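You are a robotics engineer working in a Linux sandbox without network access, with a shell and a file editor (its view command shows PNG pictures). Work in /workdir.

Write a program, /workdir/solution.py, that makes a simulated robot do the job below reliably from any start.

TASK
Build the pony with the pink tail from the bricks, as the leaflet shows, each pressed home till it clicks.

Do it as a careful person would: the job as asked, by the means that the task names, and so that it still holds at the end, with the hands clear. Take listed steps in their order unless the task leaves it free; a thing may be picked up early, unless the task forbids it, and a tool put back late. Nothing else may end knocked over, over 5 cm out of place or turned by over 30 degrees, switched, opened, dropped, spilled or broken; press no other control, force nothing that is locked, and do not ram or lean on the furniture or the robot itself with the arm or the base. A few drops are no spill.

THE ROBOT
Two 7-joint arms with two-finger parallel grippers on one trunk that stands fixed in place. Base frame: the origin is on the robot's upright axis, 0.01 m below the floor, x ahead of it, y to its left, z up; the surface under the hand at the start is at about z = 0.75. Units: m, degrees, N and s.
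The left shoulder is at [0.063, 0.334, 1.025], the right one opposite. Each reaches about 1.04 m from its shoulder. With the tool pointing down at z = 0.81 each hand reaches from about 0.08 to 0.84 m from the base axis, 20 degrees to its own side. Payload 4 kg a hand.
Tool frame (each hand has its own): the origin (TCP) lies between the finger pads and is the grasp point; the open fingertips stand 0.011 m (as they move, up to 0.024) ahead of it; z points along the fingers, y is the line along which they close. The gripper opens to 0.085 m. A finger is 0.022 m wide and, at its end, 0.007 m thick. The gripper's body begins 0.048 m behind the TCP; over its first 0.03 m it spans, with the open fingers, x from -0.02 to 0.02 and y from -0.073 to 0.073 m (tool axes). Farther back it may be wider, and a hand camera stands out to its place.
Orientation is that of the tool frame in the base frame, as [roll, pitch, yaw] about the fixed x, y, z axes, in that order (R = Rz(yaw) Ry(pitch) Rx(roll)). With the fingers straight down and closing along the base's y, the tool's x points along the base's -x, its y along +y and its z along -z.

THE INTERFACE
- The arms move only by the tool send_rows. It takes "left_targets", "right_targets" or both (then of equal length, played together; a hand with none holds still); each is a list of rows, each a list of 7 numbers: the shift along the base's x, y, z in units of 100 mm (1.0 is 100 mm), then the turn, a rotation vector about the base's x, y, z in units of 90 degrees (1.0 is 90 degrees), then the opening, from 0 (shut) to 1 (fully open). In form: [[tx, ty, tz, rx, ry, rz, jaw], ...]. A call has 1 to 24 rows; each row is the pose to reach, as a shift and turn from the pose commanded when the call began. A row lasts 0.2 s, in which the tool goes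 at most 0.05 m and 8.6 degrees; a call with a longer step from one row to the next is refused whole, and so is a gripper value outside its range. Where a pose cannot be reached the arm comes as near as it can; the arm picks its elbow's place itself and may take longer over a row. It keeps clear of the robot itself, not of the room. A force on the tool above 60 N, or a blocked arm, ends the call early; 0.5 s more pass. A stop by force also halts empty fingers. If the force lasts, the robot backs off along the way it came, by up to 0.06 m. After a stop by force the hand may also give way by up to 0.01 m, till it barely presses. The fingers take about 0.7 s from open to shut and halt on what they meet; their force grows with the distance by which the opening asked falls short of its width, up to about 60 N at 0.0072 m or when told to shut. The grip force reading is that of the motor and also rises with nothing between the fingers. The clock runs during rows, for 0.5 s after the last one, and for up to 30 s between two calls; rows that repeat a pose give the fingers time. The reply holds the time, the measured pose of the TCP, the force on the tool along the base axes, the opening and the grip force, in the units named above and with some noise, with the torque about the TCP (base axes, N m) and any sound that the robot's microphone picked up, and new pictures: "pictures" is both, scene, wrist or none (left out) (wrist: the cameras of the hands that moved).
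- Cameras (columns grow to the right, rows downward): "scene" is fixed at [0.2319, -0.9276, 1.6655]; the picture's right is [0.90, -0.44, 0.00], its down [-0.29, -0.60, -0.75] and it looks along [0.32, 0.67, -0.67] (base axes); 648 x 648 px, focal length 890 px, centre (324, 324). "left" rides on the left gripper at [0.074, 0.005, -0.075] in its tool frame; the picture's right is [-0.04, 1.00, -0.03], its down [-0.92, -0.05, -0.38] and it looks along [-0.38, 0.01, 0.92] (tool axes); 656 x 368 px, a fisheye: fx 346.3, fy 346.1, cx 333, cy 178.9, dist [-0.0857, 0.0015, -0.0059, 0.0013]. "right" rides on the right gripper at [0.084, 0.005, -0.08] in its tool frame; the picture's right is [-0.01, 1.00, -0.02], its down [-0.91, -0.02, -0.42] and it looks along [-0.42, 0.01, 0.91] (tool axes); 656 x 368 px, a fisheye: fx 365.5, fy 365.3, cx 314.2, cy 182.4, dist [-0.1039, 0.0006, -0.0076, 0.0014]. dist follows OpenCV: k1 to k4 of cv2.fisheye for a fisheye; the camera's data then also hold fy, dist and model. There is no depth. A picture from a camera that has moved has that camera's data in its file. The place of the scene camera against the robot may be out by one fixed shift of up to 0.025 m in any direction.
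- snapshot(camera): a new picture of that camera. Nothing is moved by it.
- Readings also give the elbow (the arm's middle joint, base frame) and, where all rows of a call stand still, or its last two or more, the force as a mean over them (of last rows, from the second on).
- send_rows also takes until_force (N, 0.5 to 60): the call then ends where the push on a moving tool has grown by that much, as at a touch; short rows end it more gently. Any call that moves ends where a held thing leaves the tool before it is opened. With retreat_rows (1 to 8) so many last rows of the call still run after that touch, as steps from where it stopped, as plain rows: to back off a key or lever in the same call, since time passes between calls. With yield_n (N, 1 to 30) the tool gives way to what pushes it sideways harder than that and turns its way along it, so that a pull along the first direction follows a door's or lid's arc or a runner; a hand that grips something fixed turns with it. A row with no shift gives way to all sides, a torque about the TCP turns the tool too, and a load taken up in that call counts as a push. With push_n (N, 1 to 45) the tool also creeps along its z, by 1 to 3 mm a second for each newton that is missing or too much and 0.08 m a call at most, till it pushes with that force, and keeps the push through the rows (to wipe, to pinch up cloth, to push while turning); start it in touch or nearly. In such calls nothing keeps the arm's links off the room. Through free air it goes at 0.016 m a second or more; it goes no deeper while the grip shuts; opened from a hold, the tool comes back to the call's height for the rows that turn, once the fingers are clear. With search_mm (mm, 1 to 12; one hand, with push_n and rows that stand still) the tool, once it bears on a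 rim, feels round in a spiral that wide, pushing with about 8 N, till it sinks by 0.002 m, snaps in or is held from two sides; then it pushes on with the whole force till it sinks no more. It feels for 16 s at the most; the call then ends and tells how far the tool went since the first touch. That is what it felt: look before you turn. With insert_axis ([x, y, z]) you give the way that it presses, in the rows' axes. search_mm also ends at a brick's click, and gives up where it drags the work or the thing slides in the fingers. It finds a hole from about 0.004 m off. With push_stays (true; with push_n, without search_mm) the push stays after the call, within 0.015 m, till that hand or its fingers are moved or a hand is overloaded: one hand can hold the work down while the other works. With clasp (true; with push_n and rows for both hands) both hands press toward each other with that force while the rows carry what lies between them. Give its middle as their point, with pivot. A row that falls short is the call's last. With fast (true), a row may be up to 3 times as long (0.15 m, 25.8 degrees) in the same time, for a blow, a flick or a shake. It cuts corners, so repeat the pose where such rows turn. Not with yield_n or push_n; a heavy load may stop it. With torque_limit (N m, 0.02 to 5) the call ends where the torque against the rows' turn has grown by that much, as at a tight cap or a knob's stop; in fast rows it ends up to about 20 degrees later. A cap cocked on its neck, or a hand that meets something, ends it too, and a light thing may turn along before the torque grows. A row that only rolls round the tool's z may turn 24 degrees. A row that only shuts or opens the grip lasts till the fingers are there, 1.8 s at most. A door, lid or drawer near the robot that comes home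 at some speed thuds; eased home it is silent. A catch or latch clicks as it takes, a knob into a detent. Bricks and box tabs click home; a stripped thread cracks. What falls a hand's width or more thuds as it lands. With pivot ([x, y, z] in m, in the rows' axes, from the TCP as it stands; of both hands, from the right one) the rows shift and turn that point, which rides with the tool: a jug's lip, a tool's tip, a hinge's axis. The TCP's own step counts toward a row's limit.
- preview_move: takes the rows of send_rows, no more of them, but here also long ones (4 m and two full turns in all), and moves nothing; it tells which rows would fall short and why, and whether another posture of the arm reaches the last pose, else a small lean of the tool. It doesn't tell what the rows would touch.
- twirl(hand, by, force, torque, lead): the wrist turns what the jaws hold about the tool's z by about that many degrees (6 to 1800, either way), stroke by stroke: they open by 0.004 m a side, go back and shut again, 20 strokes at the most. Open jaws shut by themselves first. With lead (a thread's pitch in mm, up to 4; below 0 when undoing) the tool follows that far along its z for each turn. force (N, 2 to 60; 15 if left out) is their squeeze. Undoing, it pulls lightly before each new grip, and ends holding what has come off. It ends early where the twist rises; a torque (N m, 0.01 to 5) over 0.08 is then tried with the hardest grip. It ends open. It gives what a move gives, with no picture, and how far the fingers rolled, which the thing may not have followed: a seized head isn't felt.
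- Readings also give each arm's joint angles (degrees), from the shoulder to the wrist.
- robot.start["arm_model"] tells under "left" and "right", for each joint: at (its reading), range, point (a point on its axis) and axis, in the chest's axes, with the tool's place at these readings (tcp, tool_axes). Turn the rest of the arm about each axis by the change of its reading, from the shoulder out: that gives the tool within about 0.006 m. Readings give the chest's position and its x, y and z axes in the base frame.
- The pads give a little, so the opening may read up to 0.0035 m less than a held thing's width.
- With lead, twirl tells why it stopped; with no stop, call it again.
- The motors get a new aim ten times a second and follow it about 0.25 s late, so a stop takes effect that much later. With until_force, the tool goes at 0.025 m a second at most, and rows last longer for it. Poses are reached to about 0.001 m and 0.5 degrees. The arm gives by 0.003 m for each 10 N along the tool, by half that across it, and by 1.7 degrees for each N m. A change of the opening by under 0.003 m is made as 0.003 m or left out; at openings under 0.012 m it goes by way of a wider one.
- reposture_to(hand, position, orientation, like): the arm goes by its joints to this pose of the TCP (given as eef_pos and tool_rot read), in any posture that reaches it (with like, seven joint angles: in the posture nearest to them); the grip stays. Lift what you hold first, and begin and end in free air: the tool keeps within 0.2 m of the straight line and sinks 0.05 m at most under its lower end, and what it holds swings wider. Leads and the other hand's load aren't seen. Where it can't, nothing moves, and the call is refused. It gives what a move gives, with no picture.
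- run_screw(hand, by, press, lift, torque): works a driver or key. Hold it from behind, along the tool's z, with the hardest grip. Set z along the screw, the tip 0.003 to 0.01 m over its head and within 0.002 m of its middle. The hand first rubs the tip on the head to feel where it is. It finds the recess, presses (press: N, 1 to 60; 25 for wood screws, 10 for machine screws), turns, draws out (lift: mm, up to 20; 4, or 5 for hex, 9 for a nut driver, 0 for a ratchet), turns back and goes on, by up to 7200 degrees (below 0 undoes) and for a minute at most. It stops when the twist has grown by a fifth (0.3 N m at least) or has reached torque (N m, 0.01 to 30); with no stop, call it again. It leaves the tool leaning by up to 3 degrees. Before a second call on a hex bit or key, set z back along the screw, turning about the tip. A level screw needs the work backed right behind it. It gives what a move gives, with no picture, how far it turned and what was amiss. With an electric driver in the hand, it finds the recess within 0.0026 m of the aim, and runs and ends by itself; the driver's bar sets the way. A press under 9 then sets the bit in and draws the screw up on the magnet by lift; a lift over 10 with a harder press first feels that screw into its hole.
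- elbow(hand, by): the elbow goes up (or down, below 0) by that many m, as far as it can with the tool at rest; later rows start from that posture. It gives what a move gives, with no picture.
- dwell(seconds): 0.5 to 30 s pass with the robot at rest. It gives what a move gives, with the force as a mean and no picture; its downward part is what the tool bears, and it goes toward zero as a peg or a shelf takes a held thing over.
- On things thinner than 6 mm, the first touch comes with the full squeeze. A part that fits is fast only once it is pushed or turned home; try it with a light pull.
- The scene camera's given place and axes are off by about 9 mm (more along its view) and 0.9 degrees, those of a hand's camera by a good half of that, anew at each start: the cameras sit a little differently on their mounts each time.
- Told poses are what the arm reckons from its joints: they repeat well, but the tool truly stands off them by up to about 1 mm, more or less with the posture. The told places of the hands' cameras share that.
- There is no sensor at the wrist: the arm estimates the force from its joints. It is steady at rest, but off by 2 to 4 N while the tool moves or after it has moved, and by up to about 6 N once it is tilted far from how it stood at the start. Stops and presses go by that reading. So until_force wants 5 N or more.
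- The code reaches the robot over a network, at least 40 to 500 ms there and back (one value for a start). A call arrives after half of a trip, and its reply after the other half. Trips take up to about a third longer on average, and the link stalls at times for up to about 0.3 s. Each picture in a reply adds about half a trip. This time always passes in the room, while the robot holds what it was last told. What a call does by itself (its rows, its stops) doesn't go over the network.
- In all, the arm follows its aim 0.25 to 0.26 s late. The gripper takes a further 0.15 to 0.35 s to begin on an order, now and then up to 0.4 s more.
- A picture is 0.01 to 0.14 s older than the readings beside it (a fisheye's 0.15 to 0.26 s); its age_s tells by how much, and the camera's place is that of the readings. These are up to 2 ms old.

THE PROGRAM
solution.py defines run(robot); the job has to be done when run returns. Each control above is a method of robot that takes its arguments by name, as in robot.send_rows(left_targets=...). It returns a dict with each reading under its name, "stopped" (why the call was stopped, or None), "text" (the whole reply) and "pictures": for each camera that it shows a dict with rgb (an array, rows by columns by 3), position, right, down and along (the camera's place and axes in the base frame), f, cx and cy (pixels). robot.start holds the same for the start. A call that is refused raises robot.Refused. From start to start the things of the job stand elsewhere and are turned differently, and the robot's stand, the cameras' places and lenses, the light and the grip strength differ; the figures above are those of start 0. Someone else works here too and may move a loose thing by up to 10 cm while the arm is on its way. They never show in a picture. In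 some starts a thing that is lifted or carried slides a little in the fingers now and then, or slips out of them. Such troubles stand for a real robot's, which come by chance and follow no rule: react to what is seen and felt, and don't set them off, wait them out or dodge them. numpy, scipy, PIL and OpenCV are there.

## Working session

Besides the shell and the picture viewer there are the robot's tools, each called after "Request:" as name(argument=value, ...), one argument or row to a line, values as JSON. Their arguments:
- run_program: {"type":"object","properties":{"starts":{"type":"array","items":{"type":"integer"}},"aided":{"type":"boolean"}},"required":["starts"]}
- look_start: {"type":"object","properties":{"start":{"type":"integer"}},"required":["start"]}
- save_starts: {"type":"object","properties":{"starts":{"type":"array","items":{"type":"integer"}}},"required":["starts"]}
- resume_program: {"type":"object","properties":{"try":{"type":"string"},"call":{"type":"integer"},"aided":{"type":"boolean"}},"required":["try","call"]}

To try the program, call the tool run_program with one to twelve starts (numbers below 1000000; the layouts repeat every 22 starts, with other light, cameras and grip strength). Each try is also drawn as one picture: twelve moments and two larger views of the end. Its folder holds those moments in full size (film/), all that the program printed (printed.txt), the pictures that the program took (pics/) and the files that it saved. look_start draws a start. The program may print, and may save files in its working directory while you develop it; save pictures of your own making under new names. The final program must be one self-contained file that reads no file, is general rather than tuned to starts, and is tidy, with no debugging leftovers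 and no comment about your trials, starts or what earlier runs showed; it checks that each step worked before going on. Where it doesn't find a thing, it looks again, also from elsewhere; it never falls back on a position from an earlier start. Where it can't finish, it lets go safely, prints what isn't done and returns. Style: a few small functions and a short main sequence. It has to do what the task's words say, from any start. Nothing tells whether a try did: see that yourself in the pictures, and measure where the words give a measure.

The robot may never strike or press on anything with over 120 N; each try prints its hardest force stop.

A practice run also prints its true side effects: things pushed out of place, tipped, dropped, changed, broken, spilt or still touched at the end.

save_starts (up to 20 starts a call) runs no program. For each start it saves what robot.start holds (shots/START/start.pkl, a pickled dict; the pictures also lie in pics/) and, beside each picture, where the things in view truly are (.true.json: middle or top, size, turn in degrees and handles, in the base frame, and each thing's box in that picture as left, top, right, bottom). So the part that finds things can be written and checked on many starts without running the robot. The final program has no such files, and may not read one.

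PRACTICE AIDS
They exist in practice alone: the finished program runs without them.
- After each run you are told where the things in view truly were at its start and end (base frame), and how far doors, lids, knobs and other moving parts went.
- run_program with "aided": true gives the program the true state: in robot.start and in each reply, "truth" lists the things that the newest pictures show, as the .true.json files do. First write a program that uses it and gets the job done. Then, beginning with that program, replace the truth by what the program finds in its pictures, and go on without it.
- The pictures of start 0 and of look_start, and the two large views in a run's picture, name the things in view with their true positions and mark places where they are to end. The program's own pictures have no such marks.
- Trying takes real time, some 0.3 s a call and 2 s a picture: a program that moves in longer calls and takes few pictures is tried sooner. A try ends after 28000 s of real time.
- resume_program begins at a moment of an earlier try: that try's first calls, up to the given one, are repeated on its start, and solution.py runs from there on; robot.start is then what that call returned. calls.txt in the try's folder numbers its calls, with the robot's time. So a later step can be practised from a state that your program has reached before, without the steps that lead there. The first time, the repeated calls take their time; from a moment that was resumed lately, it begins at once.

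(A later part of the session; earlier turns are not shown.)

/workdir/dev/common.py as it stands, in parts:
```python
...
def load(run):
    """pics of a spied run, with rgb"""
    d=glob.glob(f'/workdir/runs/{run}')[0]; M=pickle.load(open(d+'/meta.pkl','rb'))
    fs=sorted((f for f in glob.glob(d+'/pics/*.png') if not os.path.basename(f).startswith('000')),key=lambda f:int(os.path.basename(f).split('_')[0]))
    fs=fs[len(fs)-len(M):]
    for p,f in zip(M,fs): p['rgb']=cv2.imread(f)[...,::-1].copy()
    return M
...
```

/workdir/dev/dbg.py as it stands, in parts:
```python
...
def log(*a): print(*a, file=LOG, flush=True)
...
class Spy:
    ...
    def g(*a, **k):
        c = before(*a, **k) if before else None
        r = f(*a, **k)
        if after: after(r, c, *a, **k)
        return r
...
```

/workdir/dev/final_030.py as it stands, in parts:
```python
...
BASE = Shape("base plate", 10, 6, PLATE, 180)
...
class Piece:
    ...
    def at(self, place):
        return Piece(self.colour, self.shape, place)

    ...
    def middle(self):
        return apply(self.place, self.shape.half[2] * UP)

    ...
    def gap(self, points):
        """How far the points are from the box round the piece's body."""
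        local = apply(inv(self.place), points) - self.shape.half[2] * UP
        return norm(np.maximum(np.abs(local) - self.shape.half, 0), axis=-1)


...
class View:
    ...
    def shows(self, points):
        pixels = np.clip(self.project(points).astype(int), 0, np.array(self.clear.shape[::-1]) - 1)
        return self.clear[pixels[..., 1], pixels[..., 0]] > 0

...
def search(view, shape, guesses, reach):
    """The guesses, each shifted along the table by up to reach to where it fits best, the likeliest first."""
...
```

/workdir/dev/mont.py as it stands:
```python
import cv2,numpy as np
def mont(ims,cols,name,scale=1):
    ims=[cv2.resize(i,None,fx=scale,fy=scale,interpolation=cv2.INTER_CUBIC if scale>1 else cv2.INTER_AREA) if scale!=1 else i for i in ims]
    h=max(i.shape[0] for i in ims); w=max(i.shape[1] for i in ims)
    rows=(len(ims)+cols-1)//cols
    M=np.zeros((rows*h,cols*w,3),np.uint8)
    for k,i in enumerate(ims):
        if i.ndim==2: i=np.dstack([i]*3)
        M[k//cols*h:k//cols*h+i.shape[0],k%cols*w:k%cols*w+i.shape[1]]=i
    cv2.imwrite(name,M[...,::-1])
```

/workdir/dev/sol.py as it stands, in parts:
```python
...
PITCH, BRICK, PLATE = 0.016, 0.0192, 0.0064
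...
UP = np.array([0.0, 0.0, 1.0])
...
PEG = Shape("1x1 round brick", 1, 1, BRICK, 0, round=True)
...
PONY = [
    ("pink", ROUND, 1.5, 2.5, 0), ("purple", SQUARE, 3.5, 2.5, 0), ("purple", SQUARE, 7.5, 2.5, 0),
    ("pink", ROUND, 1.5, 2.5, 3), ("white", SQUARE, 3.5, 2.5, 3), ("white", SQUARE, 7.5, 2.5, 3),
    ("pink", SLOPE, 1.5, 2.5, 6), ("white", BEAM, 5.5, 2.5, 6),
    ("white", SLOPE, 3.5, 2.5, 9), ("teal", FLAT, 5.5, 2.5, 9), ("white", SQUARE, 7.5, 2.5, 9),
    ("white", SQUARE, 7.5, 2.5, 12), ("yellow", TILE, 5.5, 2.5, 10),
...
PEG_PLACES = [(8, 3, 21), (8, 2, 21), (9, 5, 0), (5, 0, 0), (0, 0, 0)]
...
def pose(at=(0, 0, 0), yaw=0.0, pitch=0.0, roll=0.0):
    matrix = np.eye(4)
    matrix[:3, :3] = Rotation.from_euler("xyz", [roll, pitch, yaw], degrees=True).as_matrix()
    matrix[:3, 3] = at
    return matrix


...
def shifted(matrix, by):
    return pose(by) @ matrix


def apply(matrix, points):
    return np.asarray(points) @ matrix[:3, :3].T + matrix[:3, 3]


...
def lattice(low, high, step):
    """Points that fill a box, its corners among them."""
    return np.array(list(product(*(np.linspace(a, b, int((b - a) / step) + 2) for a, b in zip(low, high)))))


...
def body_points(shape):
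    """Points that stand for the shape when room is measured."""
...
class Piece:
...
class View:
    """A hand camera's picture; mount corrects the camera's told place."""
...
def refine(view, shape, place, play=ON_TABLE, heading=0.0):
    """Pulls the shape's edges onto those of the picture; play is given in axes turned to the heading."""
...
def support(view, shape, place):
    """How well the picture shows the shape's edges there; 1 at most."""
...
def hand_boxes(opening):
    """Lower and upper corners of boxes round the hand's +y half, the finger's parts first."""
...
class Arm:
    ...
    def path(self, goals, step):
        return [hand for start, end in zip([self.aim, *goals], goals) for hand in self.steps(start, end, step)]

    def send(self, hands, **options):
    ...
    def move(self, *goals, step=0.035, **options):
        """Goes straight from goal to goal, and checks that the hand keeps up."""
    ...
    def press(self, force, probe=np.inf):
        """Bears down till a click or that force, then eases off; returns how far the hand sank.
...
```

```bash
cd /workdir/dev && cat > t_under.py <<'EOF'
from common import *
import re
from multiprocessing import Pool
parts=PONY+[('x',PEG,*p) for p in PEG_PLACES]
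STEPS=[Piece(c,s,pose([(col-4.5)*PITCH,(row-2.5)*PITCH,(lv+1)*PLATE])) for c,s,col,row,lv in parts]
UNDER={3:0,4:1,5:2,6:3,11:10,12:9,13:11,14:13,15:14,16:14}
def bodies(p,held,sh):
    parts=[lattice(*box,1)*[1,s,1] for box in hand_boxes(p['width'])[:3] for s in (1,-1)]
    return [apply(p['tcp'],q) for q in parts]+[apply(held,body_points(sh))]
def one(run):
    M={p['n']:p for p in load(run)}; C={c[0]:c for c in pickle.load(open(f'/workdir/runs/{run}/calls.pkl','rb'))[1]}
    out=[]; on=False; n=0
    for l in open(f'/workdir/runs/{run}/log.txt'):
        if l.startswith('PLAN'):
            st=int(l.split()[1]); on=st in UNDER and 'final' in l; k=0
        elif l.startswith('   #'):
            n=int(l.split()[0][1:])
            if on and k>1 and 'click' in l: out[-1]['ok']=True
        elif l.startswith(('TROUBLE','FINGER')): on=False
        elif on and l.startswith('  seat'):
            p=M[n]; S=STEPS[st]; U=STEPS[UNDER[st]]; f={a:pl for a,pl,_ in p['fits']}; held=f[S.shape.name]; B=f['base plate']; u=B@U.place
            hid=bodies(p,held,S.shape)+([apply(B,STEPS[15].points)] if st==16 else [])
            v=View(p,p['mount'],hid); r=refine(v,U.shape,u,(0.003,0.003,0.0002,1e-5,1e-5,0.003))
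            k+=1; d=(r-u)[:2,3]*1000; s=support(v,U.shape,r)
            if k==1: d0,s0=d,s; continue
            if n+1 not in C: continue
            c=C[n+1][3]; h=p['hand']; T=pose(c[h+'_eef_pos'],*c[h+'_tool_rot'][::-1])
            rel=(T@inv(p['tcp'])@held-B@S.place)[:2,3]*1000
            cnt=k-2; nudge=pose(yaw=45+137.5*cnt)[:2,0]*0.55*np.sqrt(cnt%9)
            out.append(dict(run=run,st=st,k=cnt,d=d,s=s,d0=d0,s0=s0,rel=rel,nudge=nudge,ok=False,hand=h,head=np.degrees(np.arctan2(T[0,1],-T[1,1]))))
    return out
runs=[os.path.basename(r) for g in sys.argv[1:] for r in sorted(glob.glob('/workdir/runs/'+g))]
with Pool(6) as P: D=sum(P.map(one,runs),[])
pickle.dump(D,open('/workdir/data/under.pkl','wb'))
def auc(a,b): return np.mean(np.array(a)[:,None]<np.array(b)[None]) if len(a) and len(b) else np.nan
for st in UNDER:
    E=[e for e in D if e['st']==st and e['s']>0.35]; ok=[e for e in E if e['ok']]; no=[e for e in E if not e['ok']]
    F=[e for e in E if e['k']==0]; d=np.array([e['d'] for e in F]); d0=np.array([e['d0'] for e in F])
    print(st,'n',len(ok),len(no),'first miss',sum(not e['ok'] for e in F),'sup %.2f %.2f'%(np.mean([e['s'] for e in F]),np.mean([e['s0'] for e in F])),'d',d.mean(0).round(2),d.std(0).round(2),'d0',d0.mean(0).round(2),d0.std(0).round(2),
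      'AUC rel %.2f under %.2f hover %.2f | aim %.2f under %.2f'%tuple(auc([norm(f(e)) for e in ok],[norm(f(e)) for e in no]) for f in (lambda e:e['rel'],lambda e:e['rel']-e['d'],lambda e:e['rel']-e['d0'],lambda e:e['nudge'],lambda e:e['nudge']-e['d'])))
EOF
OMP_NUM_THREADS=1 python t_under.py '025_*' '029_*' '031_*'
python - <<'EOF'
import pickle,glob,os
d='/workdir/runs/031_start113'; M=pickle.load(open(d+'/meta.pkl','rb'))
fs=sorted(int(os.path.basename(f).split('_')[0]) for f in glob.glob(d+'/pics/*.png') if not os.path.basename(f).startswith('000'))
calls=[l.split() for l in open(d+'/calls.txt')]
print([(f-p['n'], sum(c[-1]=='reposture_to' for c in calls[:p['n']])) for f,p in list(zip(fs,M))[::12]])
calls=[l.split() for l in open('/workdir/runs/030_start113/calls.txt')]
r=0
for i,c in enumerate(calls):
    r+=c[-1]=='reposture_to'
    if 440<=i+1<=470: print(c[0],c[1],round(float(c[1])-float(calls[i-1][1]),1),c[-1][:4],r,end=' | ')
EOF
```

```text
3 n 29 0 first miss 0 sup 0.69 0.86 d [-0.09  0.09] [0.54 0.48] d0 [0.03 0.05] [0.07 0.07] AUC rel nan under nan hover nan | aim nan under nan
4 n 12 0 first miss 0 sup 0.56 0.53 d [-0.08  0.13] [0.28 0.15] d0 [0.11 0.03] [0.1  0.15] AUC rel nan under nan hover nan | aim nan under nan
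5 n 35 1 first miss 1 sup 0.77 0.82 d [-0.01  0.1 ] [0.12 0.14] d0 [-0.02  0.02] [0.08 0.06] AUC rel 0.89 under 0.86 hover 0.86 | aim 0.00 under 0.06
6 n 16 3 first miss 2 sup 0.48 0.82 d [0.05 0.21] [0.61 0.9 ] d0 [0.07 0.08] [0.1  0.16] AUC rel 0.83 under 0.58 hover 0.79 | aim 0.29 under 0.71
11 n 25 3 first miss 1 sup 0.50 0.78 d [0.16 0.19] [0.36 0.75] d0 [ 0.07 -0.13] [0.21 0.16] AUC rel 0.97 under 0.92 hover 0.99 | aim 0.64 under 0.89
12 n 15 1 first miss 1 sup 0.76 0.04 d [-0.01 -0.7 ] [0.58 0.69] d0 [-0.    0.07] [0.01 0.25] AUC rel 0.73 under 0.33 hover 0.73 | aim 0.00 under 0.47
13 n 23 5 first miss 2 sup 0.51 0.76 d [ 0.17 -0.16] [0.27 0.2 ] d0 [ 0.07 -0.23] [0.25 0.21] AUC rel 1.00 under 0.97 hover 1.00 | aim 0.57 under 0.85
14 n 33 15 first miss 7 sup 0.66 0.79 d [ 0.13 -0.03] [0.34 0.32] d0 [ 0.07 -0.08] [0.36 0.28] AUC rel 0.49 under 0.81 hover 0.76 | aim 0.42 under 0.79
15 n 32 56 first miss 11 sup 0.65 0.71 d [ 0.21 -0.26] [0.28 0.31] d0 [ 0.23 -0.32] [0.32 0.31] AUC rel 0.75 under 0.92 hover 0.91 | aim 0.65 under 0.87
16 n 35 35 first miss 13 sup 0.71 0.65 d [ 0.49 -0.29] [0.47 0.4 ] d0 [ 0.37 -0.28] [0.46 0.39] AUC rel 0.55 under 0.72 hover 0.73 | aim 0.44 under 0.74
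[(2, 2), (12, 3), (20, 5), (31, 7), (38, 7), (44, 7), (49, 10), (51, 12), (53, 12), (55, 13)]
440 957.9 2.5 send 9 | 441 959.2 1.3 send 9 | 442 962.1 2.9 send 9 | 443 963.4 1.3 send 9 | 444 964.6 1.2 send 9 | 445 966.0 1.4 send 9 | 446 967.2 1.2 send 9 | 447 968.5 1.3 send 9 | 448 970.4 1.9 send 9 | 449 971.5 1.1 send 9 | 450 972.8 1.3 send 9 | 451 974.2 1.4 send 9 | 452 976.1 1.9 send 9 | 453 978.2 2.1 send 9 | 454 979.9 1.7 send 9 | 455 981.2 1.3 send 9 | 456 985.4 4.2 send 9 | 457 986.7 1.3 send 9 | 458 988.0 1.3 send 9 | 459 989.3 1.3 send 9 | 460 990.6 1.3 send 9 | 461 991.8 1.2 send 9 | 462 993.1 1.3 send 9 | 463 994.4 1.3 send 9 | 464 995.6 1.2 send 9 | 465 996.9 1.3 send 9 | 466 999.5 2.6 send 9 | 467 1002.2 2.7 send 9 | 468 1003.7 1.5 send 9 | 469 1005.0 1.3 send 9 | 470 1009.2 4.2 send 9 | 
```

```bash
cd /workdir && cat dev/mkexp.py; cat dev/sol.py > solution.py && cat >> solution.py <<'EOF'


def run(robot):
    show = lambda r: print(r['right_eef_pos'], r['right_contact_force'], r['right_grip_width'], r.get('heard'))
    read = Arm.read
    Arm.read = lambda s, r: (show(r), read(s, r))[1]
    arm = Arm(robot, 'right'); arm.opening = 0
    for _ in range(1):
        print('sunk', arm.press(21, 7))
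    arm.move(shifted(arm.aim, 0.002 * UP))
EOF
```

```text
# mkexp.py RUN CALL NBUILT expfile : solution.py = dev build + state at that call + experiment
from common import *
run,n,k,ef=sys.argv[1],int(sys.argv[2]),int(sys.argv[3]),sys.argv[4]
d=glob.glob(f'runs/{run}')[0]; M=[p for p in pickle.load(open(d+'/meta.pkl','rb')) if p['n']<=n]
base=[f[1] for p in M for f in p.get('fits',[]) if f[0]=='base plate'][-1]
import re
ms=[re.match(r'MOUNT \[.*?\] (\[.*?\]) (\S+)',l) for l in open(d+'/log.txt') if l.startswith('MOUNT')]
cal=np.mean([eval(m[1]) for m in ms],axis=0)/1000
if [p for p in M if any(f[0]=='base plate' for f in p.get('fits',[]))][-1]['mount'][0,3]==0: base=pose(cal,float(ms[-1][2]))
base[2,3]=cal[2]
held=[inv(p['tcp'])@f[1] for p in M for f in p.get('fits',[]) if f[0]!='base plate'][-1:]
pegs=[l.split()[1] for l in open(d+'/log.txt') if l.startswith('PEGS')][0]
corners=[f for p in load(run)[12:17] for f in panels(View(p,p['mount']),base[2,3])][-1][1]
import re
vac=[(np.array(eval(x))/1000).tolist() for x in re.findall(r'PLAN .*?at(\[.*?\])',open(d+'/log.txt').read().split(f'#{n} ')[0])]
s=open('dev/sol.py').read()+f'''
MOUNTS={ {h:m.tolist() for h,m in mounts(M).items()} }
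BASE0=pose({base[:3,3].tolist()},{yaw_of(base)})
HELD0=np.array({[h.tolist() for h in held]})
NAMES=dict(r='red',y='yellow',b='blue')
STEPS=[Piece(c,s,pose([(col-4.5)*PITCH,(row-2.5)*PITCH,(lv+1)*PLATE])) for c,s,col,row,lv in PONY+[(NAMES[c],PEG,*p) for c,p in zip("{pegs}",PEG_PLACES)]]
def restore(robot):
    b=Bench(robot); b.base=BASE0; b.built=STEPS[:{k}]; b.leaflet=leaflet_points(np.array({corners.tolist()})); b.vacated=list(np.array({vac}))
    for a in b.arms: a.mount=np.array(MOUNTS[a.name])
    return b
'''+open(ef).read()+open('dev/dbg.py').read()
open('solution.py','w').write(s)
```

Request:
resume_program(
  try="030_start113",
  call=442,
)

```text
start 113: the program ran to its end; ended at 971 s after 7 calls; force stops 0; side effects: pony is still touched; pony is still touched; picture: runs/032_start113/film.png
truly, at the start (base frame, m): green base plate middle [0.686, -0.086, 0.736], turned -86.0 degrees; purple two-by-two brick middle [0.529, -0.095, 0.743], turned 71.0 degrees; purple two-by-two brick middle [0.755, 0.229, 0.743], turned 88.0 degrees; pink round brick middle [0.54, -0.014, 0.743], turned 89.0 degrees; white two-by-two brick middle [0.522, -0.4, 0.743], turned -43.0 degrees; white two-by-two brick middle [0.681, -0.231, 0.743], turned -98.0 degrees; pink round brick middle [0.737, -0.291, 0.743], turned 123.0 degrees; white two-by-six brick middle [0.672, 0.092, 0.743], turned 71.0 degrees; pink two-by-two sloped brick middle [0.535, -0.268, 0.743], turned -40.0 degrees; white two-by-two sloped brick middle [0.8, -0.032, 0.743], turned -91.0 degrees; teal two-by-two building plate middle [0.763, 0.148, 0.736], turned 133.0 degrees; white two-by-two brick middle [0.84, 0.147, 0.743], turned 101.0 degrees; yellow two-by-two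 building tile middle [0.709, 0.183, 0.734], turned -129.0 degrees; white two-by-two brick middle [0.583, -0.171, 0.743], turned 75.0 degrees; white two-by-three brick middle [0.755, -0.205, 0.743], turned -175.0 degrees; pink two-by-two sloped brick middle [0.771, -0.38, 0.743], turned -123.0 degrees
truly, at the end (base frame, m): green base plate middle [0.682, -0.087, 0.736], turned -85.0 degrees; purple two-by-two brick middle [0.68, -0.071, 0.749], turned 5.0 degrees; purple two-by-two brick middle [0.686, -0.135, 0.749], turned 95.0 degrees; pink round brick middle [0.677, -0.039, 0.749], turned 5.0 degrees; white two-by-two brick middle [0.686, -0.135, 0.807], turned 95.0 degrees; white two-by-two brick middle [0.686, -0.135, 0.768], turned -85.0 degrees; pink round brick middle [0.677, -0.039, 0.768], turned -175.0 degrees; white two-by-six brick middle [0.683, -0.103, 0.788], turned 95.0 degrees; pink two-by-two sloped brick middle [0.677, -0.039, 0.788], turned 95.0 degrees; white two-by-two sloped brick middle [0.681, -0.071, 0.807], turned 95.0 degrees; teal two-by-two building plate middle [0.683, -0.103, 0.8], turned -175.0 degrees; white two-by-two brick middle [0.686, -0.135, 0.826], turned 95.0 degrees; yellow two-by-two building tile middle [0.683, -0.103, 0.805], turned 95.0 degrees; white two-by-two brick middle [0.68, -0.071, 0.768], turned -175.0 degrees; white two-by-three brick middle [0.687, -0.143, 0.845], turned 95.0 degrees; pink two-by-two sloped brick middle [0.687, -0.135, 0.864], turned 95.0 degrees
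[0.6764, -0.144, 0.9096] [-2.8, -1.7, 5.7] 0.0156 None
[0.6764, -0.1441, 0.9091] [-2.4, -2.0, 9.4] 0.0156 None
[0.676, -0.1442, 0.9081] [-3.5, -1.7, 13.5] 0.0156 None
[0.6767, -0.1442, 0.9048] [-0.3, -0.6, 12.0] 0.0156 None
[0.6767, -0.1442, 0.9047] [-1.6, -2.2, 18.0] 0.0156 None
[0.6765, -0.1442, 0.9047] [-2.7, -2.5, 23.0] 0.0156 click
[0.6764, -0.1443, 0.9046] [-2.6, -1.5, 5.6] 0.0156 None
sunk 0.0049000000000000155
[0.6765, -0.1442, 0.9046] [-1.7, -1.1, 3.1] 0.0156 None
```

```bash
cd /workdir && python - <<'EOF'
calls=[l.split() for l in open('/workdir/runs/030_start113/calls.txt')]
for i,c in enumerate(calls):
    if 478<=i+1<=512: print(c[0],round(float(c[1])-float(calls[i-1][1]),1),c[-1][:4],end=' | ')
EOF
echo; grep -h -B1 -A0 "HEARD click" runs/031_start12[234]/log.txt | grep HEARD | awk '{print $5}' | sort | uniq -c
```

```text
478 1.3 send | 479 1.3 send | 480 2.7 send | 481 2.6 send | 482 1.9 send | 483 3.3 send | 484 1.5 repo | 485 3.6 send | 486 2.5 send | 487 1.2 send | 488 2.1 send | 489 1.2 send | 490 2.1 send | 491 1.3 send | 492 2.2 send | 493 1.3 send | 494 2.1 send | 495 1.4 send | 496 11.0 send | 497 1.3 send | 498 1.5 send | 499 2.8 send | 500 2.1 send | 501 2.9 send | 502 3.1 send | 503 4.7 send | 504 2.0 send | 505 2.8 send | 506 2.1 send | 507 1.4 send | 508 1.4 send | 509 2.6 send | 510 2.1 send | 511 2.2 send | 512 3.2 send | 
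     59 {}
```

```bash
cd /workdir; cat dev/sol.py > solution.py && cat >> solution.py <<'EOF'


def run(robot):
    show = lambda r: print(r['right_eef_pos'], r['right_contact_force'], r['right_grip_width'], r.get('heard'))
    read = Arm.read
    Arm.read = lambda s, r: (show(r), read(s, r))[1]
    arm = Arm(robot, 'right'); arm.opening = 0
    back = 0.6 * (0.01 * UP - 0.065 * arm.aim[:3, 2])
    arm.move(shifted(arm.aim, 0.01 * UP), shifted(arm.aim, back), step=0.01)
    arm.send([arm.aim], pictures='both')
    arm.move(shifted(arm.aim, [-0.12, 0.05, 0]))
    arm.send([arm.aim], pictures='both')
EOF
```

```text
(no output)
```

Request:
resume_program(
  try="030_start113",
  call=500,
)

```text
start 113: the program ran to its end; ended at 1081 s after 4 calls; force stops 0; side effects: pony is still touched; picture: runs/033_start113/film.png
truly, at the start (base frame, m): green base plate middle [0.686, -0.086, 0.736], turned -86.0 degrees; purple two-by-two brick middle [0.529, -0.095, 0.743], turned 71.0 degrees; purple two-by-two brick middle [0.755, 0.229, 0.743], turned 88.0 degrees; pink round brick middle [0.54, -0.014, 0.743], turned 89.0 degrees; white two-by-two brick middle [0.522, -0.4, 0.743], turned -43.0 degrees; white two-by-two brick middle [0.681, -0.231, 0.743], turned -98.0 degrees; pink round brick middle [0.737, -0.291, 0.743], turned 123.0 degrees; white two-by-six brick middle [0.672, 0.092, 0.743], turned 71.0 degrees; pink two-by-two sloped brick middle [0.535, -0.268, 0.743], turned -40.0 degrees; white two-by-two sloped brick middle [0.8, -0.032, 0.743], turned -91.0 degrees; teal two-by-two building plate middle [0.763, 0.148, 0.736], turned 133.0 degrees; white two-by-two brick middle [0.84, 0.147, 0.743], turned 101.0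 degrees; yellow two-by-two building tile middle [0.709, 0.183, 0.734], turned -129.0 degrees; white two-by-two brick middle [0.583, -0.171, 0.743], turned 75.0 degrees; white two-by-three brick middle [0.755, -0.205, 0.743], turned -175.0 degrees; pink two-by-two sloped brick middle [0.771, -0.38, 0.743], turned -123.0 degrees
truly, at the end (base frame, m): green base plate middle [0.673, -0.134, 0.736], turned -88.0 degrees; purple two-by-two brick middle [0.673, -0.118, 0.749], turned 1.0 degrees; purple two-by-two brick middle [0.675, -0.182, 0.749], turned 92.0 degrees; pink round brick middle [0.672, -0.086, 0.749], turned 1.0 degrees; white two-by-two brick middle [0.675, -0.183, 0.807], turned 91.0 degrees; white two-by-two brick middle [0.675, -0.182, 0.768], turned -88.0 degrees; pink round brick middle [0.672, -0.086, 0.768], turned -178.0 degrees; white two-by-six brick middle [0.674, -0.15, 0.788], turned 91.0 degrees; pink two-by-two sloped brick middle [0.672, -0.086, 0.788], turned 91.0 degrees; white two-by-two sloped brick middle [0.673, -0.118, 0.807], turned 92.0 degrees; teal two-by-two building plate middle [0.674, -0.15, 0.8], turned -179.0 degrees; white two-by-two brick middle [0.675, -0.183, 0.826], turned 91.0 degrees; yellow two-by-two building tile middle [0.674, -0.15, 0.805], turned 91.0 degrees; white two-by-two brick middle [0.673, -0.118, 0.768], turned -179.0 degrees; white two-by-three brick middle [0.675, -0.191, 0.845], turned 91.0 degrees; pink two-by-two sloped brick middle [0.675, -0.184, 0.865], turned 91.0 degrees
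[0.6752, -0.1472, 0.9088] [-1.8, -1.3, 1.7] 0.0156 None
[0.6631, -0.1503, 0.9513] [-2.2, -1.5, 0.0] 0.0156 pop, pop
[0.6631, -0.1502, 0.9514] [-2.2, -1.5, 0.1] 0.0156 None
[0.5435, -0.1011, 0.951] [-1.0, -1.6, 0.5] 0.0156 None
[0.5437, -0.1001, 0.9516] [-1.1, -1.0, 0.5] 0.0156 None
```

```bash
cd /workdir/dev
cat > t_sway.py <<'EOF'
from common import *
import re
from multiprocessing import Pool
parts=PONY+[('x',PEG,*p) for p in PEG_PLACES]
STEPS=[Piece(c,s,pose([(col-4.5)*PITCH,(row-2.5)*PITCH,(lv+1)*PLATE])) for c,s,col,row,lv in parts]
def bodies(p,held,sh):
    parts=[lattice(*box,1)*[1,s,1] for box in hand_boxes(p['width'])[:3] for s in (1,-1)]
    return [apply(p['tcp'],q) for q in parts]+[apply(held,body_points(sh))]
def one(run):
    M={p['n']:p for p in load(run)}
    out=[]; on=False; n=0
    for l in open(f'/workdir/runs/{run}/log.txt'):
        if l.startswith('PLAN'):
            st=int(l.split()[1]); on='final' in l; k=0
        elif l.startswith('   #'):
            n=int(l.split()[0][1:]); z=eval(re.search(r' p(\[.*?\])',l)[1])[2]
            if on and k>1 and 'click' in l: out[-1]['ok']=True
        elif l.startswith(('TROUBLE','FINGER')): on=False
        elif on and l.strip()=='pressed': out[-1]['over']=z-seatz
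        elif on and l.startswith('  seat'):
            seatz=float(l.split()[3])
            p=M[n]; S=STEPS[st]; f={a:pl for a,pl,_ in p['fits']}; held=f[S.shape.name]; B=f['base plate']
            model=[Piece('green',BASE,B)]+[q.at(B@q.place) for q in STEPS[:st]]; seat=(B@S.place)[:3,3]
            U=min(model,key=lambda q:q.gap(seat))
            v=View(p,p['mount'],bodies(p,held,S.shape)+[q.points for q in model if q.middle[2]>seat[2]])
            r=refine(v,U.shape,U.place,(0.003,0.003,0.0002,1e-5,1e-5,0.003))
            k+=1; d=(r-U.place)[:2,3]*1000; s=support(v,U.shape,r); fr=v.shows(U.points).mean()
            if k==1: d0,s0,fr0=d,s,fr; continue
            out.append(dict(run=run,st=st,k=k-2,d=d,s=s,fr=fr,d0=d0,s0=s0,fr0=fr0,ok=False,U=str(U)))
    return out
runs=[os.path.basename(r) for g in sys.argv[1:] for r in sorted(glob.glob('/workdir/runs/'+g))]
with Pool(6) as P: D=sum(P.map(one,runs),[])
pickle.dump(D,open('/workdir/data/sway.pkl','wb'))
for st in range(20):
    F=[e for e in D if e['st']==st and e['k']==0]; g=lambda k:np.array([e[k] for e in F])
    ok=[e['over'] for e in D if e['st']==st and e['ok'] and 'over' in e]; no=[e['over'] for e in F if not e['ok'] and 'over' in e]
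    print(st,F[0]['U'][:12],'frac',np.percentile(g('fr'),[0,50,100]).round(2),'sup',np.percentile(g('s'),[0,50]).round(2),'|d|',np.percentile(norm(g('d'),axis=1),[50,100]).round(1),'|d-d0|',np.percentile(norm(g('d')-g('d0'),axis=1),[50,90,100]).round(1),'over ok',np.percentile(ok,[0,50,90,100]).round(1),'miss',np.round(sorted(no)[::max(1,len(no)//3)],1))
EOF
OMP_NUM_THREADS=1 python t_sway.py '025_*' '029_*' '031_*'
```

```text
0 green base p frac [0.27 0.61 0.73] sup [0.67 0.74] |d| [0.  0.1] |d-d0| [0. 0. 0.] over ok [-0.9 -0.1  0.4  4.6] miss []
1 green base p frac [0.28 0.51 0.57] sup [0.69 0.74] |d| [0. 0.] |d-d0| [0.  0.  0.1] over ok [-1.6 -0.3  0.3  0.8] miss []
2 green base p frac [0.19 0.44 0.46] sup [0.71 0.77] |d| [0. 0.] |d-d0| [0. 0. 0.] over ok [-1.5 -0.3  0.3  0.7] miss []
3 pink round b frac [0.   0.18 0.35] sup [0.  0.7] |d| [0.3 2.5] |d-d0| [0.3 0.8 2.6] over ok [-1.1 -0.4  0.3  0.5] miss []
4 purple 2x2 b frac [0.   0.04 0.17] sup [0.   0.33] |d| [0.2 0.7] |d-d0| [0.4 0.5 0.8] over ok [-1.2 -0.5  0.   0.8] miss []
5 purple 2x2 b frac [0.15 0.23 0.23] sup [0.55 0.79] |d| [0.2 0.5] |d-d0| [0.1 0.3 0.4] over ok [-1.1 -0.5 -0.1  0.1] miss [3.4]
6 pink round b frac [0.   0.18 0.38] sup [0.   0.32] |d| [1.1 2.1] |d-d0| [1.  1.6 2.1] over ok [-1.4 -0.2  0.5  3.2] miss [3.3 3.8 4.2 5.6]
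7 white 2x2 br frac [0. 0. 0.] sup [0. 0.] |d| [0. 0.] |d-d0| [0. 0. 0.] over ok [-1.3 -0.2  0.2  1.2] miss [4.2 4.3]
8 white 2x6 br frac [0.04 0.47 0.73] sup [0.51 0.69] |d| [0.2 0.5] |d-d0| [0.1 0.3 0.4] over ok [-1.4 -0.3  0.   4. ] miss [3.5 3.9]
9 white 2x6 br frac [0.08 0.33 0.37] sup [0.57 0.79] |d| [0.2 0.6] |d-d0| [0.1 0.2 0.3] over ok [-1.2 -0.6  0.4  0.8] miss [3.7]
10 white 2x6 br frac [0.   0.   0.01] sup [0. 0.] |d| [0.  2.5] |d-d0| [0.2 0.5 2.3] over ok [-2.5 -0.4  0.1  0.3] miss [-6.6  2.8  3.7  3.9]
11 white 2x2 br frac [0.   0.2  0.23] sup [0.   0.48] |d| [0.2 3. ] |d-d0| [0.2 0.7 3.1] over ok [-4.6 -0.5 -0.   0.5] miss [8.9]
12 teal plate frac [0. 0. 0.] sup [-0.08  0.  ] |d| [0.  0.1] |d-d0| [0.  0.2 0.4] over ok [-1.1 -0.4  0.   0.9] miss [3.  3.3 3.9]
13 white 2x2 br frac [0.   0.23 0.23] sup [0.   0.49] |d| [0.3 0.8] |d-d0| [0.2 0.4 0.7] over ok [-1.5 -0.4  0.1  0.4] miss [3.7 3.8]
14 white 2x3 br frac [0.05 0.23 0.58] sup [0.42 0.69] |d| [0.5 0.9] |d-d0| [0.2 0.3 0.4] over ok [-0.9 -0.1  1.2  3.1] miss [3.6 3.9 4.1 4.2]
15 pink slope frac [0.2  0.3  0.36] sup [0.13 0.65] |d| [0.4 1.1] |d-d0| [0.2 0.4 0.6] over ok [-0.9 -0.3  0.4  6.5] miss [3.2 4.1 4.2]
16 pink slope frac [0.12 0.4  0.46] sup [0.44 0.71] |d| [0.4 2.3] |d-d0| [0.2 0.6 1.8] over ok [-1.3 -0.3  1.1  1.8] miss [1.2 3.7 4.4 6.3]
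17 green base p frac [0.23 0.3  0.36] sup [0.67 0.74] |d| [0.  0.2] |d-d0| [0. 0. 0.] over ok [-0.6  0.   0.7  1.9] miss [3.4 3.9 4.5]
18 green base p frac [0.22 0.26 0.3 ] sup [0.72 0.76] |d| [0. 0.] |d-d0| [0. 0. 0.] over ok [-1.  -0.4 -0.   0.4] miss [2.9 3.3 3.9 4.5]
19 green base p frac [0.24 0.31 0.41] sup [0.64 0.73] |d| [0. 0.] |d-d0| [0. 0. 0.] over ok [-1.3 -0.4  0.2  0.9] miss [3.6 3.9 4.1]
```

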